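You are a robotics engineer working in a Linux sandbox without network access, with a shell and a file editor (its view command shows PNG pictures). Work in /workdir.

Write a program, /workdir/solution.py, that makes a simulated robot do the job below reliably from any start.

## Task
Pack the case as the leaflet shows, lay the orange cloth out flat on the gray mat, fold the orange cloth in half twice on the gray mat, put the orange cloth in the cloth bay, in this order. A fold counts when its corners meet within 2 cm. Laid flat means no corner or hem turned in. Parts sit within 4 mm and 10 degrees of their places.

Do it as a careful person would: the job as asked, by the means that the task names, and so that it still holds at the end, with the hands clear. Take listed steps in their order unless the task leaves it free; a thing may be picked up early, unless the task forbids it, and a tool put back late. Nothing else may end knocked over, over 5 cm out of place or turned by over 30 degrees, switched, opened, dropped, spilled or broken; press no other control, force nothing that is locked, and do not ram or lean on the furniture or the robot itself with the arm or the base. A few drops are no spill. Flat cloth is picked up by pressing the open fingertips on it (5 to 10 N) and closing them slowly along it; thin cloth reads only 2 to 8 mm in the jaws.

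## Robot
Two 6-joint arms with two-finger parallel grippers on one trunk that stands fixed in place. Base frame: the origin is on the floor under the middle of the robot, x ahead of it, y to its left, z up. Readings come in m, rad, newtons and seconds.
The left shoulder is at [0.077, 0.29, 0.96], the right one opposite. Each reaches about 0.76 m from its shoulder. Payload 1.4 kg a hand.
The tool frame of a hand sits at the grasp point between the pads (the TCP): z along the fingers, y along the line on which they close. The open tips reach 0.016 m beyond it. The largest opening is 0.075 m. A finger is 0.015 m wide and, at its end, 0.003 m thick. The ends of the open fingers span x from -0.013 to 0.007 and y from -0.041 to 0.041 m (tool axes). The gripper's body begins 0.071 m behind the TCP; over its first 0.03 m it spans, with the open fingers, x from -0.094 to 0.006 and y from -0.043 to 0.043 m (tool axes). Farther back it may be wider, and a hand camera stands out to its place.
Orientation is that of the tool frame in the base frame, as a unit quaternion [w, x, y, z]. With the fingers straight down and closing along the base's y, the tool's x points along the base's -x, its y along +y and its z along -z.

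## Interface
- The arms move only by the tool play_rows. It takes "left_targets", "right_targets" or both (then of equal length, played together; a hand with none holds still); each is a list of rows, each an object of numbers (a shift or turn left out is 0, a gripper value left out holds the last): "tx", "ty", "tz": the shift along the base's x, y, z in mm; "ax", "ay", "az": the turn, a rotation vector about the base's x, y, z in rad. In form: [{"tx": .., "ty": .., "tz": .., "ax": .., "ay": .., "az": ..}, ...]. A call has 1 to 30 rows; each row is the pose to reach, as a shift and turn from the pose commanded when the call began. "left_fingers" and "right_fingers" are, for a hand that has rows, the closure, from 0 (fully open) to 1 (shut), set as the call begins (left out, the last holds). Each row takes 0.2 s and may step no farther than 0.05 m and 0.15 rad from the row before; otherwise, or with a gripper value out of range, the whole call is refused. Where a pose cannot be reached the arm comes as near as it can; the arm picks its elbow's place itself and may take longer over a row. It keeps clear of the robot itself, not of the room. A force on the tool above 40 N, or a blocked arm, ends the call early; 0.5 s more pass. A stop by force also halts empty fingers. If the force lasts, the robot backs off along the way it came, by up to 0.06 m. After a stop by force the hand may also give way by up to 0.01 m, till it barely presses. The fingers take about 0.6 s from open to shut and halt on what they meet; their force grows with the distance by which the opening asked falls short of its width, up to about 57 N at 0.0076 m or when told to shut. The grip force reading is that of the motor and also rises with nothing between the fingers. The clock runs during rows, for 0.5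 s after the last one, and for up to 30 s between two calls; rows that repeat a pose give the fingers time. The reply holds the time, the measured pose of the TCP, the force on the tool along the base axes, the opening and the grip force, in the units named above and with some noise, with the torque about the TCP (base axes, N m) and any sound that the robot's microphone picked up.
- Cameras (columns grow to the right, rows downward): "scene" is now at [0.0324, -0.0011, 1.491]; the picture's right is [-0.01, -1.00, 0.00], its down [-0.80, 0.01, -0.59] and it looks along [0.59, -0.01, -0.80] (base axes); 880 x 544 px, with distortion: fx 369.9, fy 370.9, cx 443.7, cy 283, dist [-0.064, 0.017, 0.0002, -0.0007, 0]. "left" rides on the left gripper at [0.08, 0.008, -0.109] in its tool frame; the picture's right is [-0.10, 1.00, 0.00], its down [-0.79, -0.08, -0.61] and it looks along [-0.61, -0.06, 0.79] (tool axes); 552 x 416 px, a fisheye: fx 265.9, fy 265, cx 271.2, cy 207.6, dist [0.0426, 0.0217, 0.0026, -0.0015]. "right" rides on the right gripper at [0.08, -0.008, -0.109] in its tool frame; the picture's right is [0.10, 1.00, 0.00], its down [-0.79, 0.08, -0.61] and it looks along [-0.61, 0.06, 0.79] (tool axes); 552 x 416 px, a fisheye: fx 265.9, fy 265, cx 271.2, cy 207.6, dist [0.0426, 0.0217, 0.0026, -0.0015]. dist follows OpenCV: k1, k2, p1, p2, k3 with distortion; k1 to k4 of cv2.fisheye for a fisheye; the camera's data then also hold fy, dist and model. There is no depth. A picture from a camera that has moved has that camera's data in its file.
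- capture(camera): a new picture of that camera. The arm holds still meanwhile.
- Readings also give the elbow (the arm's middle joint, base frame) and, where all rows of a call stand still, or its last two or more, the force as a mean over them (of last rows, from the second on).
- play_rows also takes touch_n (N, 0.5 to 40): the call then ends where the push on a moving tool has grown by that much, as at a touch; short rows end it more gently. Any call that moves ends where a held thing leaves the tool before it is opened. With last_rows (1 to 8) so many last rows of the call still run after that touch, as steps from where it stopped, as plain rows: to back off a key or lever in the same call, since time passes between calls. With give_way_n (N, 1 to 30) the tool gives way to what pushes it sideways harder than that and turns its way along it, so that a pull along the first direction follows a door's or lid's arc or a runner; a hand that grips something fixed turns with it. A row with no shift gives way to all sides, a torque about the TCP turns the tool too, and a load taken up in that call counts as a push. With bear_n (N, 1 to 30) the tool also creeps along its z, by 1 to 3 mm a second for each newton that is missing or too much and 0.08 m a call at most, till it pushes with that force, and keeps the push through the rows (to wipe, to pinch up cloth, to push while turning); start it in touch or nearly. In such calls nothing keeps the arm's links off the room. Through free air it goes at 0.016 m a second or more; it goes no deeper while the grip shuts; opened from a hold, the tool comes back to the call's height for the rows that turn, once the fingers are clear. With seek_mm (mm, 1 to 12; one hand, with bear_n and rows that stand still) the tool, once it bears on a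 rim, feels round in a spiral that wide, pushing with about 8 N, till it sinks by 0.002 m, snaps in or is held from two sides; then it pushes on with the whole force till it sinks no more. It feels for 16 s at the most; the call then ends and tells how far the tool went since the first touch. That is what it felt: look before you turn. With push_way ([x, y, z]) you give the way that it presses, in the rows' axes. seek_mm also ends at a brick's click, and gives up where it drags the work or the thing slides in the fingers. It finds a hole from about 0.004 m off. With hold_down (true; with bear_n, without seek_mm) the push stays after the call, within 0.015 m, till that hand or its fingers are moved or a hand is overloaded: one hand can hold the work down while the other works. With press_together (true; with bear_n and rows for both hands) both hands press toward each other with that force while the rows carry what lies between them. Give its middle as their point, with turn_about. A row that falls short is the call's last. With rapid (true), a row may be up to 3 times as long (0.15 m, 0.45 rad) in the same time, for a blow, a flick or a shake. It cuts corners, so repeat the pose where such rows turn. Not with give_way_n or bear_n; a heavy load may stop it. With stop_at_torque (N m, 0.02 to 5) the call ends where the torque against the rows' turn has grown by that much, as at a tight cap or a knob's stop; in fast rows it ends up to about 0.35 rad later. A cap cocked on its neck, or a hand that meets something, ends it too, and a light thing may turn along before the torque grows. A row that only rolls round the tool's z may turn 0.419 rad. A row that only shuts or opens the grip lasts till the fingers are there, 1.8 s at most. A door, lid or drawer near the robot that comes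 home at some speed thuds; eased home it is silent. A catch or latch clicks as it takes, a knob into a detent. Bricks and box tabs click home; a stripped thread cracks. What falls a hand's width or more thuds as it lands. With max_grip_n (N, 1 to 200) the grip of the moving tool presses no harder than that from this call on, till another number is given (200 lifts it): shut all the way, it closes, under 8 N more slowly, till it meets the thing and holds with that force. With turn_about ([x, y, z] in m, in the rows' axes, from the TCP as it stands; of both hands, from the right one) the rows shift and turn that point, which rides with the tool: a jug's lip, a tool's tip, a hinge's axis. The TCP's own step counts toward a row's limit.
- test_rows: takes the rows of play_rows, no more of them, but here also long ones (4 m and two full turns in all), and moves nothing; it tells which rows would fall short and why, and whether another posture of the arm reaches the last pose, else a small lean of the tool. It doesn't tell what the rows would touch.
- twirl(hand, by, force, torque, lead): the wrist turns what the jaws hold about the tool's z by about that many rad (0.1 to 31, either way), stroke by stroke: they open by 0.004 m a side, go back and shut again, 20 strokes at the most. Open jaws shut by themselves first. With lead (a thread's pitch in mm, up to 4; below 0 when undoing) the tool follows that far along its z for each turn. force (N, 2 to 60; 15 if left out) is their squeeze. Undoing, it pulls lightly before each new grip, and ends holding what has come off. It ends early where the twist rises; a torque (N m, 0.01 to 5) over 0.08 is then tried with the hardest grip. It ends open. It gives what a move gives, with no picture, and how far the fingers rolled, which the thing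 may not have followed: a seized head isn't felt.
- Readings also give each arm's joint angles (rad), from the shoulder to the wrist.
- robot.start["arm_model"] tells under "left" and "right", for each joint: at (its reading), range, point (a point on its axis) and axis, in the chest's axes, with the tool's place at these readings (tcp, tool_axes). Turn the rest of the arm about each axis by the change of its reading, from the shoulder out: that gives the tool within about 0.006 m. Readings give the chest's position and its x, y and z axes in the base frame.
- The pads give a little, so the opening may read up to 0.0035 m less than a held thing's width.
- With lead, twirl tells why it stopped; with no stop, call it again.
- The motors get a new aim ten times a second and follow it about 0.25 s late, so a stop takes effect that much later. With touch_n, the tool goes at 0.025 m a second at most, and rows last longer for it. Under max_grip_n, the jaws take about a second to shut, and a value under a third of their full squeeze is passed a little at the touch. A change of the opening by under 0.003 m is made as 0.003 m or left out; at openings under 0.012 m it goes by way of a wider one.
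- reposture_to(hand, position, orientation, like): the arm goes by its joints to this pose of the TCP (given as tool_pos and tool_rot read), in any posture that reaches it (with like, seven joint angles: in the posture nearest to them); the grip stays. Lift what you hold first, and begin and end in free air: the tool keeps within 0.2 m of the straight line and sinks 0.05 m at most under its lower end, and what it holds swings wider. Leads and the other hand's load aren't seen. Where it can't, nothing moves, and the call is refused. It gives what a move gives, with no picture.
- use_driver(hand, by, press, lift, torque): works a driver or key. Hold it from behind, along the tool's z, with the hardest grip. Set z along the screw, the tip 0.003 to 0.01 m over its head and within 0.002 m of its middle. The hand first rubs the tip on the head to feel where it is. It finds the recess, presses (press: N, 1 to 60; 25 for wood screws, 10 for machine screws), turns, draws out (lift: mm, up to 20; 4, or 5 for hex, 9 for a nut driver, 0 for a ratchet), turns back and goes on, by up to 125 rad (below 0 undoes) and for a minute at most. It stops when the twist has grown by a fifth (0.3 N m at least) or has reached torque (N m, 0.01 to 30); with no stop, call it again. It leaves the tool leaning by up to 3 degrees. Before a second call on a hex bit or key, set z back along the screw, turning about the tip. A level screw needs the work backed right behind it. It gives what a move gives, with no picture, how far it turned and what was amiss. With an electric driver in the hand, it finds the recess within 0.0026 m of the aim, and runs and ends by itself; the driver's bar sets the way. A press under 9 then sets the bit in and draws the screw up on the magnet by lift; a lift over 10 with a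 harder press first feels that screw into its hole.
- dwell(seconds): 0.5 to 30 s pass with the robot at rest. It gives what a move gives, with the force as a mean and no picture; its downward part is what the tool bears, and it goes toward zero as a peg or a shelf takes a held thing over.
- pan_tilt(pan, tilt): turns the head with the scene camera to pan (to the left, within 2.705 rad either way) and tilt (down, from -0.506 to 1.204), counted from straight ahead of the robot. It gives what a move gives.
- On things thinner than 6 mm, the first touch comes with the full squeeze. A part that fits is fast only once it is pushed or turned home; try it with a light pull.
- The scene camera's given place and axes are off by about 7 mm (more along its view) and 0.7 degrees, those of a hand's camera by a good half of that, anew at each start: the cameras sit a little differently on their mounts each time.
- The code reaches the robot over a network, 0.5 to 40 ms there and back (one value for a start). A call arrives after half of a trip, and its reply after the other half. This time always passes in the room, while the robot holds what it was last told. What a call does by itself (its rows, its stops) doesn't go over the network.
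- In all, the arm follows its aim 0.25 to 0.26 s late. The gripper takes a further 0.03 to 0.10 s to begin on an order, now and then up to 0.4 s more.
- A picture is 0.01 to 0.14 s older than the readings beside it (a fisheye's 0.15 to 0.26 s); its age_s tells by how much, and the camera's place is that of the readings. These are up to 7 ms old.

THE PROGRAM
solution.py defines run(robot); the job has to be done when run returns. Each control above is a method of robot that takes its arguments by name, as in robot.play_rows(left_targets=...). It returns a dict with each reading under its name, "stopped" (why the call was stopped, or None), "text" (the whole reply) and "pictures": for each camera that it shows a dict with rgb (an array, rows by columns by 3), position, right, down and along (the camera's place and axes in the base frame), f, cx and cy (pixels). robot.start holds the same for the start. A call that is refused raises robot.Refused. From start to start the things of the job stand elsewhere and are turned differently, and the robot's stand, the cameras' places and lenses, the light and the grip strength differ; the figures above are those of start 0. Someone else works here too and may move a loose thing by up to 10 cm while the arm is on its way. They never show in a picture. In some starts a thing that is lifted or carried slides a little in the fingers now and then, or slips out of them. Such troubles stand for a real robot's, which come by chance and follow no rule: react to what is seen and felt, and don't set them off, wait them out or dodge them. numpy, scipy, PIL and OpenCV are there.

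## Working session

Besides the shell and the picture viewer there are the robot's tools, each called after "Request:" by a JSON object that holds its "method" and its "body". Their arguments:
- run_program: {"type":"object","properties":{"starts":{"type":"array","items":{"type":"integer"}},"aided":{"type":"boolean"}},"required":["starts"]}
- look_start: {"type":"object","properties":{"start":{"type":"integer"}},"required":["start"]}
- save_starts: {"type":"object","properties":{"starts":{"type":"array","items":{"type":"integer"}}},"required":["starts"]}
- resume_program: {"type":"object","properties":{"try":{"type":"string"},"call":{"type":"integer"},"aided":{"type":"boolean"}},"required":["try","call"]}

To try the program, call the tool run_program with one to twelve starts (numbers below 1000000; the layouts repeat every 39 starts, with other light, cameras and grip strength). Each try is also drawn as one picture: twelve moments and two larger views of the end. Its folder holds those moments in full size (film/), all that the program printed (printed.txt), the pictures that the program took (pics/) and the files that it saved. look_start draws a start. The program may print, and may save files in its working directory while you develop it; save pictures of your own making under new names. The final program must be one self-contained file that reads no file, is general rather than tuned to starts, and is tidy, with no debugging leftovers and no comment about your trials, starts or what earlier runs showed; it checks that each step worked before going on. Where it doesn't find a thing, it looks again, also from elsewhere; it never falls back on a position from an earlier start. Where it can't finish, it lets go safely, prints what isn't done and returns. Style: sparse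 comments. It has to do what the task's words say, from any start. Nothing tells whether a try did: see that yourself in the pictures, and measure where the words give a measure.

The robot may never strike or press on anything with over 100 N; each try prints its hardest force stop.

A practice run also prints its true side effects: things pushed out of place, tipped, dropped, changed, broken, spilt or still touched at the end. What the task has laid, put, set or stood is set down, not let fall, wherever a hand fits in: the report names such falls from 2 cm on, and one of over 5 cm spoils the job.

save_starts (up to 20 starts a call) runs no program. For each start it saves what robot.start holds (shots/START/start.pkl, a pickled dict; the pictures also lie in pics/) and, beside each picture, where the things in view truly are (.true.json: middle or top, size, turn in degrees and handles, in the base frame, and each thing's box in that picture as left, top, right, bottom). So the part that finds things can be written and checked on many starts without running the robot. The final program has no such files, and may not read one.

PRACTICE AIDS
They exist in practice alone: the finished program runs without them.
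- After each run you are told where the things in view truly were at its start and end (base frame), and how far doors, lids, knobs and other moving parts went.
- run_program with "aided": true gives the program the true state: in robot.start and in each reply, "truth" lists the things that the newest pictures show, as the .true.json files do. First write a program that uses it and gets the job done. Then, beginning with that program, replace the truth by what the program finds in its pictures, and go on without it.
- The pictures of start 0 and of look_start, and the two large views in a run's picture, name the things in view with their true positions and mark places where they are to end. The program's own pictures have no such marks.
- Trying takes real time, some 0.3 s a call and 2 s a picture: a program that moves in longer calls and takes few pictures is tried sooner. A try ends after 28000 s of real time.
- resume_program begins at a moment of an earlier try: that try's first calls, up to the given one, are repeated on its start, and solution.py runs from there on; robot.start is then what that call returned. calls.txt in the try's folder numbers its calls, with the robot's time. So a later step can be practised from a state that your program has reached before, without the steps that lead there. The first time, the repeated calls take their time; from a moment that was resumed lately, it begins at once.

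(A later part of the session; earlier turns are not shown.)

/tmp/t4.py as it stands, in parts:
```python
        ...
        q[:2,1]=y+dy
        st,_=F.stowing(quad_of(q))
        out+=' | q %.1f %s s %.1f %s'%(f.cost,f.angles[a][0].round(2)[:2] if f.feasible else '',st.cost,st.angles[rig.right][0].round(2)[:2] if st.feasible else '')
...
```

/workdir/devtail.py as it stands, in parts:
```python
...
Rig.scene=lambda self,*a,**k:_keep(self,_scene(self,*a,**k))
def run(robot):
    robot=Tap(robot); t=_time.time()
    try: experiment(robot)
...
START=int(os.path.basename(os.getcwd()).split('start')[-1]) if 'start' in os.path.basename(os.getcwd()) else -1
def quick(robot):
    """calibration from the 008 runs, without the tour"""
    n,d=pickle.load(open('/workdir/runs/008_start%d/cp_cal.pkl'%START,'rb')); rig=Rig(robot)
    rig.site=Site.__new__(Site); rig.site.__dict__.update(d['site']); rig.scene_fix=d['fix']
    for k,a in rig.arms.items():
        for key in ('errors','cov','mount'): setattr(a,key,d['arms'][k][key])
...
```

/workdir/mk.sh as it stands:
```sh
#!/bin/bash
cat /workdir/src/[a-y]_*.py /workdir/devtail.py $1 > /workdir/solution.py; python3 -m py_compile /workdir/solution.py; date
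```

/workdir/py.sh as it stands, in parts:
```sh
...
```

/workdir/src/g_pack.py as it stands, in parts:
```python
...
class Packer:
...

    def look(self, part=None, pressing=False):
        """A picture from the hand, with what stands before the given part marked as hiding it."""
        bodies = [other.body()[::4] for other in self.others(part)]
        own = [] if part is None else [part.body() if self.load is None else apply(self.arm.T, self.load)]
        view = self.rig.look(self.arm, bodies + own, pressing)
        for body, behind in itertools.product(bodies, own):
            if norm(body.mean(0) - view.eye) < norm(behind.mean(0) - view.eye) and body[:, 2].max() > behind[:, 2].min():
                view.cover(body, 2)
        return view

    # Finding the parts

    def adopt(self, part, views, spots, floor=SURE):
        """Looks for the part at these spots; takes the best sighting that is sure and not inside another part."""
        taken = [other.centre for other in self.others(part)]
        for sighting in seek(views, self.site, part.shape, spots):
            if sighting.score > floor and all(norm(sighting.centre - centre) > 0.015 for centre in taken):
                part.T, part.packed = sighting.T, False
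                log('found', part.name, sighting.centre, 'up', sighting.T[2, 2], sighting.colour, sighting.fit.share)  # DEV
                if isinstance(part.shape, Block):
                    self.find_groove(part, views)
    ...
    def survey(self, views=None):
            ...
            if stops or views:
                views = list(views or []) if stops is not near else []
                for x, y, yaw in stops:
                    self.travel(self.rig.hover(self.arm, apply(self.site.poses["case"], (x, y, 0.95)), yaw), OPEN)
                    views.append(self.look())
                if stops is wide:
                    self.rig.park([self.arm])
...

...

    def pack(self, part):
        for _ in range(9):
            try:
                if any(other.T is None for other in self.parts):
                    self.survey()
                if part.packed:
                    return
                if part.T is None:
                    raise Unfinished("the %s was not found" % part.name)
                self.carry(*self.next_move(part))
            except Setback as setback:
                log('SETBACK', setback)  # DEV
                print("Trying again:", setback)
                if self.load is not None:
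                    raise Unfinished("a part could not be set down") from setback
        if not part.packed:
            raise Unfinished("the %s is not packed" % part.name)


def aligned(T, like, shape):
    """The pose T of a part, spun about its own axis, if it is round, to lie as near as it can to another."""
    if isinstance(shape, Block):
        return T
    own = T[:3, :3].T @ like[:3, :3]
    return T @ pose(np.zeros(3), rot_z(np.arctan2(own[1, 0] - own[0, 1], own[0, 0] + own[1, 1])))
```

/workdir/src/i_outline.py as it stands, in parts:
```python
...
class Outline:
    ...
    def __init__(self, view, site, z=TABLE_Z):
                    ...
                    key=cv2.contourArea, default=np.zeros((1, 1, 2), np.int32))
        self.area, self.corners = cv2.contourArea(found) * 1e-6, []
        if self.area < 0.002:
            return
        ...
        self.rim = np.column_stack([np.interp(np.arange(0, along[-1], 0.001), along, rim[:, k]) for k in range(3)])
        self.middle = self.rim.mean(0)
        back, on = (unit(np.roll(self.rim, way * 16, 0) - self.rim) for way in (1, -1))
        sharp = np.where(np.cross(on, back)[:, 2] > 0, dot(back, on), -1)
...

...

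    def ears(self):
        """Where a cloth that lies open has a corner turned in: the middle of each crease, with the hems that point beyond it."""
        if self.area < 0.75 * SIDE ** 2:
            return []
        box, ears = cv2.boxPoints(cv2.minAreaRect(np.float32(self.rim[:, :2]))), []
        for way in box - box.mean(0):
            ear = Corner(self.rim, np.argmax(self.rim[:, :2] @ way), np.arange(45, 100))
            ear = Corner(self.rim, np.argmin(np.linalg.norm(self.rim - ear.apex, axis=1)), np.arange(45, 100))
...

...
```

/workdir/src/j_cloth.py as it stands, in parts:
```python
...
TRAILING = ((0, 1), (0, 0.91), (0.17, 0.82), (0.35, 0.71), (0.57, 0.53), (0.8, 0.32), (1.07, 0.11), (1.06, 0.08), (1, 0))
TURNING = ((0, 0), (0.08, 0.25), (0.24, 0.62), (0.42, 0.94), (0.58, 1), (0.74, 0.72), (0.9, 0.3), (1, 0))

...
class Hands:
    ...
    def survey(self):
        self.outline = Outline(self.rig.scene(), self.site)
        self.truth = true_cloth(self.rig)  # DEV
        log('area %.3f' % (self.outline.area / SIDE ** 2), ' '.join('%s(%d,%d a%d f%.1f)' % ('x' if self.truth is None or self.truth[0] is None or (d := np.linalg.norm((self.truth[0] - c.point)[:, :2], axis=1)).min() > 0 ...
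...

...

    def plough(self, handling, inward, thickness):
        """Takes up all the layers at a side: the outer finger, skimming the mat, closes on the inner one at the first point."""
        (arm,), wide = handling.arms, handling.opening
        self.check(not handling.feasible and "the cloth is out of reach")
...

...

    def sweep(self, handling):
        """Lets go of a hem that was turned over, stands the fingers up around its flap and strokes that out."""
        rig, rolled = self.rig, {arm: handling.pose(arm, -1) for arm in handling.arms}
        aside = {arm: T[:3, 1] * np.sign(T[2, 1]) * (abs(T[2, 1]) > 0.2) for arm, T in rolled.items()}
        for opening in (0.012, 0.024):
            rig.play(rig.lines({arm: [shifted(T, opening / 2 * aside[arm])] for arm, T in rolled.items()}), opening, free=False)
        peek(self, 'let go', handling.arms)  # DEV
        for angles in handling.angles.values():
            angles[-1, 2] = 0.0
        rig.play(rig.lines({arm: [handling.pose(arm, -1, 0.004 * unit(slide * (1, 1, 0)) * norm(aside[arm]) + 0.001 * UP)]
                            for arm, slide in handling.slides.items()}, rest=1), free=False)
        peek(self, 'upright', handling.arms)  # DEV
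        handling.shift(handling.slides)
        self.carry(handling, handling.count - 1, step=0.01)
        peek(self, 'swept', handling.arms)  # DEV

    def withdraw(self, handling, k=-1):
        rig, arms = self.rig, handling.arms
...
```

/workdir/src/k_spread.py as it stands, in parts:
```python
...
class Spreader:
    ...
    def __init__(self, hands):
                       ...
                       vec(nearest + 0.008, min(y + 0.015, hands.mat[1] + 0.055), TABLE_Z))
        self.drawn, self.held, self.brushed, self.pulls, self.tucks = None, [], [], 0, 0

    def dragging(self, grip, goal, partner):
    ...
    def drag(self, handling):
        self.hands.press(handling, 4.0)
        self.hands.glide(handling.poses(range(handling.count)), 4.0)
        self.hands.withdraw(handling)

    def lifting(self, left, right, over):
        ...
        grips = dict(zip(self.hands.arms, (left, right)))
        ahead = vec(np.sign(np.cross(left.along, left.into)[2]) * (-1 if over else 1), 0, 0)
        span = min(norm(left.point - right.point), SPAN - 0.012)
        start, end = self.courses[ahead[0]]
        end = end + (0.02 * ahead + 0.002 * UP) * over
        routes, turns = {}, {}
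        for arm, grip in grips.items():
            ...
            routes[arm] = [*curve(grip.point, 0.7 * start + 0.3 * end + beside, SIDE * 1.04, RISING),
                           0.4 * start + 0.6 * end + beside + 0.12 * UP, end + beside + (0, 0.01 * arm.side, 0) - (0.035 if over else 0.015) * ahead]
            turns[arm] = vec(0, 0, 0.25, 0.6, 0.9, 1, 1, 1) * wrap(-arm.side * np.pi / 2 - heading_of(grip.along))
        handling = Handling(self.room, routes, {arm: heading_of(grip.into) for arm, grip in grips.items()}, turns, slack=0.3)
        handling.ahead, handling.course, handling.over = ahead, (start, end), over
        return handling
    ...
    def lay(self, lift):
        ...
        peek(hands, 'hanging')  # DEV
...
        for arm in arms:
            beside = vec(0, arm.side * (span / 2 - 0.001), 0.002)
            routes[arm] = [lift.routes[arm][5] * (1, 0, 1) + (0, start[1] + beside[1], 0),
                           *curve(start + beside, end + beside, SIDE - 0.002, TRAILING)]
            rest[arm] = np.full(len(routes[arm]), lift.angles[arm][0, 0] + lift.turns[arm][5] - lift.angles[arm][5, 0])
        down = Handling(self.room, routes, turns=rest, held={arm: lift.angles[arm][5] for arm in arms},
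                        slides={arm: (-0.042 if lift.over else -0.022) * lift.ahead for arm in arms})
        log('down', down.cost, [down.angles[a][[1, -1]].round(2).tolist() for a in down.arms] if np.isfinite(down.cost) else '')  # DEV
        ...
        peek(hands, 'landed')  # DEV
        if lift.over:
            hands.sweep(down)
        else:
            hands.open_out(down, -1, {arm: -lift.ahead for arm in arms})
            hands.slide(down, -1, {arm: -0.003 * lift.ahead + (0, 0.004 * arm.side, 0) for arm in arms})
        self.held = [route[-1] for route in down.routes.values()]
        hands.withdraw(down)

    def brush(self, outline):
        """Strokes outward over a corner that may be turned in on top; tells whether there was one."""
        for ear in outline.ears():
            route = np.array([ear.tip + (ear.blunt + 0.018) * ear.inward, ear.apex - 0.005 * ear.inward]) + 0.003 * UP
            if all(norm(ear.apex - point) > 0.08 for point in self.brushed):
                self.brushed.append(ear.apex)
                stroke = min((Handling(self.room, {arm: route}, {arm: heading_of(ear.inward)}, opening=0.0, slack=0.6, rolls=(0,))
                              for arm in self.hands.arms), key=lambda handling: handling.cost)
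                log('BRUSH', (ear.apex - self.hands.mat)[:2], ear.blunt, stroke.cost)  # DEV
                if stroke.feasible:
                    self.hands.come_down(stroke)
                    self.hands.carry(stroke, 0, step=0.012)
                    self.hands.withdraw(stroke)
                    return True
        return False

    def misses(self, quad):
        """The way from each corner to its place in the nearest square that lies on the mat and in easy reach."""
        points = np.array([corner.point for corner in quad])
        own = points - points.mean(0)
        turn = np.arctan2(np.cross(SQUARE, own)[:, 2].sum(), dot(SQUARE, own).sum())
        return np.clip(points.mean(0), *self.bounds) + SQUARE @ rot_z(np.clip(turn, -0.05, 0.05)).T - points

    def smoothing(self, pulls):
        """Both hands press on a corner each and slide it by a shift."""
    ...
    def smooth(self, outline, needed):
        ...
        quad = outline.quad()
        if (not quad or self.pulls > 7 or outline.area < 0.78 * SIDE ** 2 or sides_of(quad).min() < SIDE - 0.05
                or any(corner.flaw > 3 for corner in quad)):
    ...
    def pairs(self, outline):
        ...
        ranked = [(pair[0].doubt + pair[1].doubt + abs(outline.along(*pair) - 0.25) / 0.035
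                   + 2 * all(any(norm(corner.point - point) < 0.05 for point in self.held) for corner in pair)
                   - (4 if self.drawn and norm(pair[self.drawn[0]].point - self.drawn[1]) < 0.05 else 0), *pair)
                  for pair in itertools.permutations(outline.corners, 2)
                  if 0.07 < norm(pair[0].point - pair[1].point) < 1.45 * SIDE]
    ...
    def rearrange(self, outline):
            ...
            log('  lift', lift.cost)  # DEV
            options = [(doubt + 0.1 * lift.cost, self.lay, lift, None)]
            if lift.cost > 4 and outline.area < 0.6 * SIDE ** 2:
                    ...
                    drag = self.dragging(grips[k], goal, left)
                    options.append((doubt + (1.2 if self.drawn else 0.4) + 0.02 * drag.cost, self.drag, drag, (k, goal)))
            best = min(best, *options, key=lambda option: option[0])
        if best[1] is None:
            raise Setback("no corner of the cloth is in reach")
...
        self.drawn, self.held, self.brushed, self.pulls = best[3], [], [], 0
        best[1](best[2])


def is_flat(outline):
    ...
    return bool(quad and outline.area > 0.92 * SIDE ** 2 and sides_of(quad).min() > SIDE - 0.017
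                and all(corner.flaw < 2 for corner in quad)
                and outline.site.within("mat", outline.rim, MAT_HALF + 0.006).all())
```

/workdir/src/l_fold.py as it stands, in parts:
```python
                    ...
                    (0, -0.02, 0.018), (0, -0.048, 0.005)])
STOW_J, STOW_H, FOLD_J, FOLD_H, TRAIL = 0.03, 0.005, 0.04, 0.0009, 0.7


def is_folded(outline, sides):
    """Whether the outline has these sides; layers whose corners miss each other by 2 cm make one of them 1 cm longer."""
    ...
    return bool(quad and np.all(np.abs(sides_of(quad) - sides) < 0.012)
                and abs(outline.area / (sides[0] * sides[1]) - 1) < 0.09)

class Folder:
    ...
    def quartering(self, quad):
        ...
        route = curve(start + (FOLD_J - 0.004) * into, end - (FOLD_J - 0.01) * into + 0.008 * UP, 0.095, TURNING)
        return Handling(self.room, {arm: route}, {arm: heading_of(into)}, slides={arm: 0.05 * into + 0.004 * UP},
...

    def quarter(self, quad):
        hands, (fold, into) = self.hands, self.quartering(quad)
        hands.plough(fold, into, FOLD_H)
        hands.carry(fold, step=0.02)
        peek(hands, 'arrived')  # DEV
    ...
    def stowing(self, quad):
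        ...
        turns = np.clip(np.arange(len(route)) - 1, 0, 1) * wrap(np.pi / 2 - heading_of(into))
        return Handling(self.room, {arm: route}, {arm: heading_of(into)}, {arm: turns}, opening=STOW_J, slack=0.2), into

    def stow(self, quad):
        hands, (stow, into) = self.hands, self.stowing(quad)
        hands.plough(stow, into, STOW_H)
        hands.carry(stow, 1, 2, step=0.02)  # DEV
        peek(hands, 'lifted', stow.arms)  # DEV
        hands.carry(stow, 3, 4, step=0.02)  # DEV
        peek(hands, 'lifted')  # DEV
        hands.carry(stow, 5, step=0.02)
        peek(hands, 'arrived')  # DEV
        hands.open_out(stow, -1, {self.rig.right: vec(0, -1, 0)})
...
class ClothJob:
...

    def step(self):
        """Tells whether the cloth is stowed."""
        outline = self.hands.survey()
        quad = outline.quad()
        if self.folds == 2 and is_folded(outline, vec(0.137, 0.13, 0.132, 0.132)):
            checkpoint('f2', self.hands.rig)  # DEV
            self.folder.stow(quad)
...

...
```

```bash
cd /workdir; cat > e_tmp.py <<'E'
from ed import *
between('j_cloth.py','    def sweep(self, handling):','    def withdraw(self','''    def sweep(self, handling):
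        """Lets go of a hem that was turned over, stands the fingers up around its flap and strokes that out."""
        (arm,), rig = handling.arms, self.rig
        ahead, rolled = unit(handling.slides[arm] * (1, 1, 0)), handling.pose(arm, -1)
        aside = rolled[:3, 1] * np.sign(rolled[2, 1]) * (abs(rolled[2, 1]) > 0.2)
        for opening in (0.012, 0.024):
            rig.play(rig.lines({arm: [shifted(rolled, opening / 2 * aside)]}), opening, free=False)
        peek(self, 'let go', handling.arms)  # DEV
        handling.angles[arm][-1, 2] = 0.0
        rig.play(rig.lines({arm: [handling.pose(arm, -1, 0.004 * ahead * norm(aside) + 0.001 * UP)]}, rest=1), free=False)
        peek(self, 'upright', handling.arms)  # DEV
        handling.shift(handling.slides)
        self.carry(handling, handling.count - 1, step=0.01)
        peek(self, 'swept', handling.arms)  # DEV

''')
edit('j_cloth.py',
('''TURNING = (''','''OVERTURNING = (*TRAILING[:6], (0.88, 0.24), (0.8, 0.15), (0.66, 0.06), (0.6, 0))
TURNING = ('''),
('''        self.outline = Outline(self.rig.scene(), self.site)
        self.truth''','''        """The cloth's outline; unless it lies on the mat, with the arms out of the way and from more than one side."""
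        self.rig.face(self.mat - (0, 0.06, 0))
        self.outline = Outline(self.rig.scene(), self.site)
        for aside in (-0.3, 0.15):
            if not self.outline.on_mat(0.05):
                self.rig.park(self.arms)
                self.rig.face(self.mat + (0, aside, 0))
                self.outline = max(self.outline, Outline(self.rig.scene(), self.site), key=lambda outline: outline.area)
        self.truth'''))
edit('i_outline.py',
('''        if self.area < 0.75 * SIDE ** 2:
            return []
        box, ears = cv2.boxPoints(cv2.minAreaRect(np.float32(self.rim[:, :2]))), []
        for way in box - box.mean(0):
''','''        box, ears = cv2.boxPoints(cv2.minAreaRect(np.float32(self.rim[:, :2]))), []
        for way in box - box.mean(0) if self.area > max(0.6 * SIDE ** 2, 0.84 * cv2.contourArea(box)) else ():
'''),
('''        self.area, self.corners = cv2.contourArea(found) * 1e-6, []
''','''        self.area, self.corners, self.rim = cv2.contourArea(found) * 1e-6, [], np.zeros((1, 3))
'''),
('''        self.middle = self.rim.mean(0)
''','''        self.middle = self.rim.mean(0)  # DEV
'''),
('''    def ears(self):''','''    def on_mat(self, margin):
        return bool(self.site.within("mat", self.rim, MAT_HALF + margin).all())

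    def thickest(self):
        """Points well inside the cloth, the farthest from its rim first."""
        depth = ndimage.distance_transform_edt(self.orange)[::10, ::10]
        cells = np.argwhere(depth > 12)
        cells = 10 * cells[np.argsort(-depth[depth > 12])]
        points = np.c_[self.xs[cells[:, 0]], self.ys[cells[:, 1]], np.full(len(cells), self.z)]
        return points[apart(points, 0.035, 6)] if len(points) else points

    def ears(self):'''))
edit('k_spread.py',
('''        self.drawn, self.held, self.brushed, self.pulls, self.tucks = None, [], [], 0, 0
''','''        self.chance = np.random.default_rng(0)
        self.tucks = self.lays = 0
        self.begin()

    def begin(self, shunned=(), doubt=0.0, drawn=None):
        """Notes that the cloth lies anew: at which points not to take it next, and which corner was drawn into reach."""
        self.shunned, self.doubt, self.drawn, self.brushed, self.pulls = shunned, doubt, drawn, [], 0
'''),
('''        self.hands.glide(handling.poses(range(handling.count)), 4.0)
''','''        self.hands.glide(handling.poses(range(handling.count)), 4.0)
        self.begin(drawn=handling.drawn)
'''),
('''[2]) * (-1 if over else 1), 0, 0)''','''[2]), 0, 0)'''),
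('''        start, end = self.courses[ahead[0]]
        end = end + (0.02 * ahead + 0.002 * UP) * over
''','''        start, end = self.courses[-ahead[0] if over else ahead[0]]
        way = curve(start, end, SIDE - 0.002, OVERTURNING if over else TRAILING)
'''),
('''end + beside + (0, 0.01 * arm.side, 0) - (0.035 if over else 0.015) * ahead]''','''way[-1] + beside + (0, 0.01 * arm.side, 0) - 0.015 * ahead]'''),
('''handling.ahead, handling.course, handling.over = ahead, (start, end), over''','''handling.ahead, handling.way, handling.over = ahead, way, over'''),
('''        (start, end), routes, rest = lift.course, {}, {}
''','''        routes, rest = {}, {}
'''),
('''(0, start[1] + beside[1], 0),
                           *curve(start + beside, end + beside, SIDE - 0.002, TRAILING)]''','''(0, lift.way[0, 1] + beside[1], 0), *(lift.way + beside)]'''),
('''(-0.042 if lift.over else -0.022) * lift.ahead''','''-0.022 * lift.ahead'''),
('''        if lift.over:
            hands.sweep(down)
        else:
            hands.open_out(down, -1, {arm: -lift.ahead for arm in arms})
            hands.slide(down, -1, {arm: -0.003 * lift.ahead + (0, 0.004 * arm.side, 0) for arm in arms})
        self.held = [route[-1] for route in down.routes.values()]
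        hands.withdraw(down)
''','''        hands.open_out(down, -1, {arm: -lift.ahead for arm in arms})
        hands.slide(down, -1, {arm: -0.003 * lift.ahead + (0, 0.004 * arm.side, 0) for arm in arms})
        self.begin([route[-1] + 0.06 * lift.ahead * lift.over for route in down.routes.values()], 4.0 if lift.over else 1.0)
        self.lays += 1
        hands.withdraw(down)

    def fetching(self, arm, point, into):
        """One hand lifts the cloth at a point and trails it across the mat."""
        middle, ahead = vec(min(self.hands.mat[0], 0.38), self.hands.mat[1], TABLE_Z + 0.002), vec(0, arm.side, 0)
        start, end = middle - 0.09 * ahead, middle + 0.15 * ahead
        route = [*curve(vec(*point[:2], self.hands.site.floor(point)), start, 0.28, RISING), *curve(start, end, 0.28, TRAILING)[3:]]
        turns = np.clip(np.arange(len(route)) / 4 - 0.25, 0, 1) * wrap(heading_of(-ahead) - heading_of(into))
        return Handling(self.room, {arm: route}, {arm: heading_of(into)}, {arm: turns}, slides={arm: 0.015 * ahead})

    def fetch(self, outline, corners):
        """Shakes the cloth up, or brings it back to the mat: by the first of these corners in reach, else by its middle."""
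        holds = [(grip.point, grip.into) for corner in corners for grip in (Grip(corner, True), Grip(corner, False))]
        for point, into in holds + [(point, towards(turn)) for point in outline.thickest() for turn in (0, np.pi / 2)]:
            fetch = min((self.fetching(arm, point, into) for arm in self.hands.arms), key=lambda handling: handling.cost)
            if fetch.feasible:
                log('DO fetch', fetch.cost)  # DEV
                self.hands.pinch(fetch)
                self.hands.carry(fetch, step=0.03)
                self.hands.open_out(fetch, -1, {arm: unit(slide) for arm, slide in fetch.slides.items()})
                self.begin(drawn=fetch.routes[fetch.arms[0]][-1])
                self.hands.withdraw(fetch)
                return
        raise Setback("the cloth is not seen or out of reach")
'''),
('''                   + 2 * all(any(norm(corner.point - point) < 0.05 for point in self.held) for corner in pair)
                   - (4 if self.drawn and norm(pair[self.drawn[0]].point - self.drawn[1]) < 0.05 else 0), *pair)
''','''                   + self.doubt * sum(norm(corner.point - point) < 0.05 for point in self.shunned for corner in pair)
                   - (4 if self.drawn and any(norm(pair[k].point - self.drawn[1]) < 0.05 for k in self.drawn[0]) else 0)
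                   + self.chance.uniform(0, max(self.lays - 1, 0)), *pair)
'''),
('''self.begin(drawn=fetch.routes[fetch.arms[0]][-1])''','''self.begin(drawn=((0, 1), fetch.routes[fetch.arms[0]][-1]))'''),
('''self.lay, lift, None)]''','''self.lay, lift)]'''),
('''                    options.append((doubt + (1.2 if self.drawn else 0.4) + 0.02 * drag.cost, self.drag, drag, (k, goal)))
''','''                    drag.drawn = (k,), goal
                    options.append((doubt + (1.2 if self.drawn else 0.4) + 0.02 * drag.cost, self.drag, drag))
'''),
('''        if best[1] is None:
            raise Setback("no corner of the cloth is in reach")
        log('DO', best[1].__name__, best[0], 'OVER' * over)  # DEV
        self.drawn, self.held, self.brushed, self.pulls = best[3], [], [], 0
        best[1](best[2])
''','''        if best[1] is None:
            self.fetch(outline, sorted(outline.corners, key=lambda corner: corner.doubt + self.chance.uniform(0, 2)))
        else:
            log('DO', best[1].__name__, best[0], 'OVER' * over)  # DEV
            best[1](best[2])
'''),
('''self.pulls > 7''','''self.pulls > 5'''),
('''                and all(corner.flaw < 2 for corner in quad)
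                and outline.site.within("mat", outline.rim, MAT_HALF + 0.006).all())''','''                and all(corner.flaw < 2 for corner in quad) and outline.on_mat(0.006))'''))
edit('l_fold.py',
('''def is_folded(outline, sides):''','''HALVED, QUARTERED = vec(0.129, 0.27, 0.129, 0.264), vec(0.137, 0.13, 0.132, 0.132)


def is_folded(outline, sides):'''),
('''TRAIL = 0.03, 0.005, 0.04, 0.0009, 0.7


''','''TRAIL = 0.03, 0.005, 0.04, 0.0009, 0.7
'''),
('''                and abs(outline.area / (sides[0] * sides[1]) - 1) < 0.09)''','''                and abs(outline.area / (sides[0] * sides[1]) - 1) < 0.09 and outline.on_mat(0.012))'''),
('''        return Handling(self.room, {arm: route}, {arm: heading_of(into)}, slides={arm: 0.05 * into + 0.004 * UP},
                        opening=FOLD_J, slack=0.15, dips=np.outer((0, 0, 0.2, 0.5, 0.8, 1, 1, 1), TRAIL * into)), into

    def quarter(self, quad):
        hands, (fold, into) = self.hands, self.quartering(quad)
        hands.plough(fold, into, FOLD_H)
''','''        fold = Handling(self.room, {arm: route}, {arm: heading_of(into)}, slides={arm: 0.05 * into + 0.004 * UP},
                        opening=FOLD_J, slack=0.15, dips=np.outer((0, 0, 0.2, 0.5, 0.8, 1, 1, 1), TRAIL * into))
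        fold.into = into
        return fold

    def quarter(self, fold):
        hands = self.hands
        hands.plough(fold, FOLD_H)
'''),
('''        return Handling(self.room, {arm: route}, {arm: heading_of(into)}, {arm: turns}, opening=STOW_J, slack=0.2), into

    def stow(self, quad):
        hands, (stow, into) = self.hands, self.stowing(quad)
        hands.plough(stow, into, STOW_H)
        hands.carry(stow, 1, 2, step=0.02)  # DEV
        peek(hands, 'lifted', stow.arms)  # DEV
        hands.carry(stow, 3, 4, step=0.02)  # DEV
        peek(hands, 'lifted')  # DEV
        hands.carry(stow, 5, step=0.02)
''','''        stow = Handling(self.room, {arm: route}, {arm: heading_of(into)}, {arm: turns}, opening=STOW_J, slack=0.2)
        stow.into = into
        return stow

    def stow(self, stow):
        hands = self.hands
        hands.plough(stow, STOW_H)
        hands.carry(stow, step=0.02)
'''))
between('l_fold.py','    def step(self):','@@END@@','') if 0 else None
s=open('src/l_fold.py').read()
s=s[:s.index('    def step(self):')]+'''    def step(self):
        """Tells whether the cloth is stowed."""
        outline, folder, folds = self.hands.survey(), self.folder, self.folds
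        quad = outline.quad()
        if folds == 2 and is_folded(outline, QUARTERED) and (stow := folder.stowing(quad)).feasible:
            checkpoint('f2', self.hands.rig)  # DEV
            folder.stow(stow)
            return folder.stowed()
        if folds and is_folded(outline, HALVED) and (fold := folder.quartering(quad)).feasible:
            checkpoint('f1', self.hands.rig)  # DEV
            self.folds = 2
            folder.quarter(fold)
            return False
        self.folds = 0
        if folds and outline.area < 0.7 * SIDE ** 2:
            log('BADFOLD', folds)  # DEV
            print("The fold is not true; starting over.")
            self.spreader.lays = 0
            self.spreader.begin([corner.point for corner in quad[1:3]] if quad else (), 4.0)
            if outline.area < 0.4 * SIDE ** 2:
                self.spreader.fetch(outline, quad[3:] if quad else [])
                return False
        ready = is_flat(outline) and (fold := folder.halving(quad)).feasible
        if self.spreader.smooth(outline, not ready):
            return False
        if ready:
            checkpoint('flat', self.hands.rig)  # DEV
            self.folds = 1
            folder.halve(fold)
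        elif not self.spreader.brush(outline):
            self.spreader.rearrange(outline)
        return False

    def do(self):
        hands, setbacks = self.hands, 0
        hands.stand_by(hands.arms)
        for _ in range(STEPS):
            _now[0] - T0[0] > LIMIT and DEVSTOP()  # DEV
            try:
                if self.step():
                    return
                setbacks = 0
            except (Setback, Unfinished) as setback:
                log('SETBACK', setback)  # DEV
                print("Trying again:", setback)
                hands.clear()
                if (setbacks := setbacks + 1) > 7:
                    break
        raise Unfinished("the cloth is not folded and stowed")
'''
open('src/l_fold.py','w').write(s)
edit('j_cloth.py',
('''    def plough(self, handling, inward, thickness):''','''    def plough(self, handling, thickness):'''),
('''        (arm,), wide = handling.arms, handling.opening''','''        (arm,), wide, inward = handling.arms, handling.opening, handling.into'''))
edit('g_pack.py',
('''    def look(self, part=None, pressing=False):
        """A picture from the hand, with what stands before the given part marked as hiding it."""
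        bodies = [other.body()[::4] for other in self.others(part)]
        own = [] if part is None else [part.body() if self.load is None else apply(self.arm.T, self.load)]
        view = self.rig.look(self.arm, bodies + own, pressing)
        for body, behind in itertools.product(bodies, own):
            if norm(body.mean(0) - view.eye) < norm(behind.mean(0) - view.eye) and body[:, 2].max() > behind[:, 2].min():
                view.cover(body, 2)
        return view
''','''    def look(self, part=None, pressing=False):
        """A picture from the hand, with what stands before the given part marked as hiding it."""
        own = [] if part is None else [part.body() if self.load is None else apply(self.arm.T, self.load)]
        view = self.rig.look(self.arm, [other.body()[::4] for other in self.others(part)] + own, pressing)
        return self.hiding(view, part, *own) if own else view

    def hiding(self, view, part, behind):
        view = copy.copy(view)
        for body in (other.body()[::4] for other in self.others(part)):
            if norm(body.mean(0) - view.eye) < norm(behind.mean(0) - view.eye) and body[:, 2].max() > behind[:, 2].min():
                view.cover(body, 2)
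        return view

    def tour(self, stops):
        views = []
        for x, y, yaw in stops:
            self.travel(self.rig.hover(self.arm, apply(self.site.poses["case"], (x, y, 0.95)), yaw), OPEN)
            views.append(self.look())
        return views
'''),
('''                views = list(views or []) if stops is not near else []
                for x, y, yaw in stops:
                    self.travel(self.rig.hover(self.arm, apply(self.site.poses["case"], (x, y, 0.95)), yaw), OPEN)
                    views.append(self.look())
''','''                views = (list(views or []) if stops is not near else []) + self.tour(stops)
'''))
between('g_pack.py','    def pack(self, part):','def aligned(','''    def pack(self, part):
        for _ in range(12):
            try:
                if any(other.T is None for other in self.parts):
                    self.survey()
                if part.packed:
                    return
                if part.T is None:
                    raise Setback("the %s was not found" % part.name)
                self.carry(*self.next_move(part))
            except (Setback, Unfinished) as setback:
                log('SETBACK', setback)  # DEV
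                print("Trying again:", setback)
                if self.load is not None:
                    break
        if not part.packed:
            raise Unfinished("the %s is not packed" % part.name)

    def strays(self):
        """Looks the packed case over; returns the parts that are missing in it and turn up elsewhere."""
        views = self.tour([(-0.04, -0.09, -0.7), (-0.04, 0.07, 0.7)])
        missing = [part for part in self.parts
                   if not self.sits(part, [self.hiding(view, part, part.body()) for view in views])]
        log('missing', [part.name for part in missing])  # DEV
        for part in missing:
            part.T = None
        self.survey()
        for part in missing:
            if part.T is None:
                part.T = self.goal(part)
        return [part for part in missing if not part.packed]

    def do(self, views):
        self.survey([view for view in views if getattr(view, "located", True)])
        for part in self.parts:
            self.pack(part)
        for part in self.strays():
            self.pack(part)

    def give_up(self):
        """Sets down what the hand still holds, right where it is."""
        if self.load is not None:
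            body = apply(self.arm.T, self.load)
            self.rig.move(self.arm, [shifted(self.arm.T, (self.site.floor(body) - body[:, 2]).max() * UP)], 0.008, free=False)
            self.let_go(self.parts[0], OPEN)


''')
E
python3 e_tmp.py; head -30 src/a_geom.py; grep -n "def apart" -A10 src/*.py; grep -n "def cover" -A12 src/a_geom.py src/b_edges.py; grep -n "def within" -A6 src/b_edges.py;  grep -n "def floor" -A12 src/b_edges.py
```

```text
"""Packs the tape care case, then spreads, folds and stows the orange cloth."""
import contextlib
import itertools

import cv2
import numpy as np
from scipy import ndimage, optimize, stats
from scipy.spatial.transform import Rotation

UP = np.array([0.0, 0.0, 1.0])
DOWN = np.diag([-1.0, 1.0, -1.0])
HANDS = ("left", "right")


def vec(*values):
    return np.array(values, float)


def unit(v):
    v = np.asarray(v, float)
    return v / (np.linalg.norm(v, axis=-1, keepdims=True) + 1e-12)


def norm(v):
    return float(np.linalg.norm(v))


def dot(a, b):
    return np.sum(a * b, -1)

src/e_find.py:156:def apart(points, distance, most=40):
src/e_find.py-157-    """Indices of the first points that keep this distance from all that were taken before them."""
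src/e_find.py-158-    taken, free = [], np.ones(len(points), bool)
src/e_find.py-159-    while free.any() and len(taken) < most:
src/e_find.py-160-        taken.append(int(np.argmax(free)))
src/e_find.py-161-        free &= np.linalg.norm(points - points[taken[-1]], axis=1) > distance
src/e_find.py-162-    return taken
src/e_find.py-163-
src/e_find.py-164-
src/e_find.py-165-def table_spots(site, x=(-0.2, 0.21), y=(-0.41, -0.11)):
src/e_find.py-166-    spots = apply(site.poses["case"], np.mgrid[x[0]:x[1]:0.004, y[0]:y[1]:0.004, :1].reshape(3, -1).T)
src/a_geom.py:156:    def cover(self, points, margin=4):
src/a_geom.py-157-        """Marks what lies behind the convex body with these corners as not seen."""
src/a_geom.py-158-        mask = np.zeros(self.blind.shape, np.uint8)
src/a_geom.py-159-        hull = cv2.convexHull(np.clip(self.project(points), -2000, 3000).astype(np.int32))
src/a_geom.py-160-        cv2.fillConvexPoly(mask, hull, 1)
src/a_geom.py-161-        cv2.polylines(mask, [hull], True, 1, 2 * margin + 1)
src/a_geom.py-162-        self.blind = self.blind | (mask > 0)
src/a_geom.py-163-
src/a_geom.py-164-    def sees(self, pixels, margin=3):
src/a_geom.py-165-        u, v = pixels[..., 0], pixels[..., 1]
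src/a_geom.py-166-        inside = (u >= margin) & (u < self.width - margin) & (v >= margin) & (v < self.height - margin)
src/a_geom.py-167-        rows = np.clip(np.round(v), 0, self.height - 1).astype(int)
src/a_geom.py-168-        columns = np.clip(np.round(u), 0, self.width - 1).astype(int)
241:    def within(self, name, points, half):
242-        return (np.abs(apply(inverse(self.poses[name]), points)[..., :2]) < half).all(-1)
243-
244-    def on_table(self, points, margin=0.0):
245-        own = apply(inverse(self.poses["mat"]), points)[..., :2]
246-        return (np.abs(own - TABLE) < TABLE_HALF - margin).all(-1)
247-
262:    def floor(self, points):
263-        """Height of what lies under these points."""
264-        z = np.where(self.within("board", points, BOARD_HALF), BOARD_Z, TABLE_Z)
265-        z = np.where(self.within("case", points, CASE_HALF), RIM_Z, z)
266-        own = apply(inverse(self.poses["case"]), points)[..., :2]
267-        z = np.where((np.abs(own - FOAM) < FOAM_HALF).all(-1), FOAM_Z, z)
268-        return np.where((np.abs(own - BAY) < BAY_HALF).all(-1), BAY_Z, z)
```

```bash
cd /workdir; sed -i 's/^import contextlib$/import contextlib\nimport copy/' src/a_geom.py; grep -n "stats\.\|optimize\." src/*.py | head -5
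cat > src/m_main.py <<'E'


def run(robot):
    rig, packer, job = Rig(robot), None, None
    try:
        views = rig.calibrate()
        packer = Packer(rig)
        packer.do(views)
        checkpoint('packed', rig)  # DEV
        T0[0] = _now[0]  # DEV
        rig.park([rig.right], OPEN)
        job = ClothJob(rig, [part.body()[::3] for part in packer.parts])
        job.do()
        print("The case is packed and the cloth lies folded in its bay.")
    except (Setback, Unfinished, robot.Refused) as reason:
        log(traceback.format_exc())  # DEV
        loose = [row[0] for step in LEAFLET for row in step] if packer is None else [
            part.name for part in packer.parts if not part.packed]
        print("Stopped: %s. Not done: %sthe cloth." % (reason, "".join("the %s, " % name for name in loose)))
        with contextlib.suppress(Setback, Unfinished, robot.Refused):
            if job:
                job.hands.clear()
            elif packer:
                packer.give_up()
E
python3 - <<'E'
s=open('/workdir/devtail.py').read()
s=s.replace("def run(robot):\n    robot=Tap","MAIN=run\ndef run(robot):\n    robot=Tap")
s=s.replace('''def quick(robot):
    """calibration from the 008 runs, without the tour"""
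''','''def quick(robot):
    """calibration from the 008 runs, without the tour"""
    if not os.path.exists('/workdir/runs/008_start%d/cp_cal.pkl'%START):
        rig=Rig(robot); rig.calibrate(); T0[0]=_now[0]; return rig
''')
open('/workdir/devtail.py','w').write(s)
E
cat > /tmp/x.py <<'E'
PICS=('arrived','shut')
LIMIT=520
def experiment(robot):
    rig=quick(robot); ClothJob(rig,packed_bodies(rig)).do(); log('DONE')
E
./mk.sh /tmp/x.py; cat dev.py | head -20; cat > /tmp/t6.py <<'E'
from dev import *
import time
class R: pass
for run,n in (('037_start4',None),):
    pass
import glob
run=sorted(glob.glob('runs/038_start*/cp_f2.pkl'))[0]; print(run)
n,d=pickle.load(open(run,'rb')); r=R(); r.start=d['start']; rig,_=restore(r,run)
J=ClothJob(rig,packed_bodies(rig)); V=pickle.load(open(os.path.dirname(run)+'/views.pkl','rb'))
for k in [k for k in V if k!='site' and not V[k]['fisheye'] and k>=n][:1]+[max(k for k in V if k!='site' and not V[k]['fisheye'])]:
    o=Outline(unpack_views([V[k]])[0],rig.site); q=o.quad(); print(k,o.area/SIDE**2,o.on_mat(.012),o.ears(),len(o.thickest()))
    t=time.time()
    for g in (Grip(q[3],True),Grip(q[3],False)): print([round(J.spreader.fetching(a,g.point,g.into).cost,1) for a in J.hands.arms])
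    for p in o.thickest()[:2]: print([round(J.spreader.fetching(a,p,towards(t_)).cost,1) for a in J.hands.arms for t_ in (0,np.pi/2)])
    print(time.time()-t)
    if k==n: print('stow',J.folder.stowing(q).cost)
E
./py.sh /tmp/t6.py; ./py.sh /tmp/t4.py 2>&1 | tail -5
```

```text
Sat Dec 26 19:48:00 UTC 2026
import sys,glob,pickle,time,os
src=''.join(open(f).read() for f in sorted(glob.glob('/workdir/src/[a-y]_*.py')))
open('/tmp/lib_all.py','w').write(src)
exec(compile(src,'/tmp/lib_all.py','exec'))
np.set_printoptions(precision=4,suppress=True,linewidth=200)
from truth import truth
def unpack_views(ds):
    out=[]
    for d in ds:
        v=View.__new__(View); v.__dict__.update(d); v._tones={}; v.shades=None; out.append(v)
    return out
def load_cp(path):
    n,d=pickle.load(open(path,'rb'))
    site=Site.__new__(Site); site.__dict__.update(d['site'])
    return site,unpack_views(d['extra'].get('views',[])),d
def tile(ims,cols,out):
    h=max(i.shape[0] for i in ims); w=max(i.shape[1] for i in ims)
    ims=[cv2.copyMakeBorder(i,0,h-i.shape[0],0,w-i.shape[1],0) for i in ims]
    while len(ims)%cols: ims.append(ims[0]*0)
    cv2.imwrite(out,np.vstack([np.hstack(ims[i:i+cols]) for i in range(0,len(ims),cols)])[...,::-1])
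runs/038_start14/cp_f2.pkl
Traceback (most recent call last):
  File "/tmp/t4.py", line 19, in <module>
    f,into=F.quartering(quad_of(q)); a=f.arms[0]
    ^^^^^^
TypeError: cannot unpack non-iterable Handling objectTraceback (most recent call last):
  File "/tmp/t6.py", line 8, in <module>
    n,d=pickle.load(open(run,'rb')); r=R(); r.start=d['start']; rig,_=restore(r,run)
                                                                      ^^^^^^^
NameError: name 'restore' is not defined
```

```bash
cd /workdir; head -12 /tmp/t4.py; sed -i 's/f,into=F.quartering(quad_of(q))/f=F.quartering(quad_of(q))/; s/,into=F.stowing/=F.stowing/; s/,_=F.stowing/=F.stowing/' /tmp/t4.py; sed -n 13,30p /tmp/t4.py
```

```text
from dev import *
from types import SimpleNamespace as NS
def quad_of(pts):
    pts=np.array(pts); m=pts.mean(0)
    return [NS(point=p,inward=unit(unit(pts[k-1]-p)+unit(pts[(k+1)%4]-p))) for k,p in enumerate(pts)]
mats=[(0.345,-0.01),(0.345,0.04),(0.345,0.14),(0.345,0.19),(0.395,0.09),(0.395,0.14),(0.395,0.19),(0.445,0.09),(0.445,0.14)]
for s in (7,):
  for mx,my in mats:
    rig,views,d=load_rig('runs/032_start%d/cp_smooth.pkl'%s); M=rig.site.poses['mat']; sh=vec(mx,my,0)-M[:3,3]*(1,1,0)
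    for k in rig.site.poses: rig.site.poses[k]=shifted(rig.site.poses[k],sh)
    P=Packer(rig); bodies=[p.body(P.goal(p))[::3] for p in P.parts]
    H=Hands(rig,bodies); S=Spreader(H); F=Folder(H); out=[]
    mid=(S.bounds[0]+S.bounds[1])/2
    q=mid+SQUARE; t=time.time(); h=F.halving(quad_of(q))
    x=h.routes[rig.left][-1][0]-0.021-0.015; y=(h.routes[rig.left][-1][1]+h.routes[rig.right][-1][1])/2
    out='%.3f %.2f h %.1f x %.3f y %.3f'%(mx,my,h.cost,x,y)
    for dy in (-0.015,0.015):
        q[:,0]=[x,x+SIDE/2,x+SIDE/2,x]; q[:,1]=y+dy+SQUARE[:,1]
        f=F.quartering(quad_of(q)); a=f.arms[0]
        q[:2,1]=y+dy
        st=F.stowing(quad_of(q))
        out+=' | q %.1f %s s %.1f %s'%(f.cost,f.angles[a][0].round(2)[:2] if f.feasible else '',st.cost,st.angles[rig.right][0].round(2)[:2] if st.feasible else '')
    print(out)
```

```bash
cd /workdir; sed -i 's/^n,d=pickle.load(open(run.*/n=pickle.load(open(run,"rb"))[0]; rig,_,d=load_rig(run); P=Packer(rig)/; s/packed_bodies(rig)/[p.body(P.goal(p))[::3] for p in P.parts]/' /tmp/t6.py; ./py.sh /tmp/t6.py; ./py.sh /tmp/t4.py
```

```text
runs/038_start14/cp_f2.pkl
136 0.23604841580633676 True [] 6
[0.3, 1.2]
[0.1, inf]
[0.2, 10.7, 4.6, 0.5]
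[0.2, 10.8, 1.7, 0.5]
4.3255064487457275
stow 0.07665921172152154
171 0.2700320398718405 False [] 6
[inf, 0.3]
[inf, 56.2]
[inf, inf, 0.2, 0.2]
[inf, inf, 0.2, 0.2]
2.2080769538879395
0.345 -0.01 h 0.2 x 0.288 y 0.035 | q 0.0 [0. 0.] s 0.0 [0. 0.] | q 0.0 [0. 0.] s 0.0 [0. 0.]
0.345 0.04 h 0.2 x 0.288 y 0.070 | q 0.0 [0. 0.] s 0.0 [0. 0.] | q 0.0 [0. 0.] s 0.1 [0.   0.15]
0.345 0.14 h 0.2 x 0.288 y 0.090 | q 0.0 [0. 0.] s 0.1 [0.   0.15] | q 0.0 [0. 0.] s 0.2 [0.  0.3]
0.345 0.19 h 0.2 x 0.288 y 0.140 | q 0.0 [0. 0.] s 0.3 [0.   0.45] | q 0.0 [0. 0.] s 0.6 [0.  0.6]
0.395 0.09 h 0.2 x 0.288 y 0.070 | q 0.0 [0. 0.] s 0.0 [0. 0.] | q 0.0 [0. 0.] s 0.1 [0.   0.15]
0.395 0.14 h 0.2 x 0.288 y 0.090 | q 0.0 [0. 0.] s 0.1 [0.   0.15] | q 0.0 [0. 0.] s 0.2 [0.  0.3]
0.395 0.19 h 0.2 x 0.288 y 0.140 | q 0.0 [0. 0.] s 0.4 [0.   0.45] | q 0.0 [0. 0.] s 0.6 [0.  0.6]
0.445 0.09 h 0.2 x 0.293 y 0.070 | q 0.0 [0. 0.] s 0.1 [0. 0.] | q 0.0 [0. 0.] s 0.1 [0.   0.15]
0.445 0.14 h 0.2 x 0.293 y 0.090 | q 0.0 [0. 0.] s 0.1 [0.   0.15] | q 0.0 [0. 0.] s 0.2 [0.  0.3]
```

```bash
cd /workdir; cat > /tmp/full.py <<'E'
PICS=('arrived','shut')
LIMIT=520
def experiment(robot): MAIN(robot); log('END')
E
./mk.sh /tmp/full.py
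```

```text
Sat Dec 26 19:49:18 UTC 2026
```

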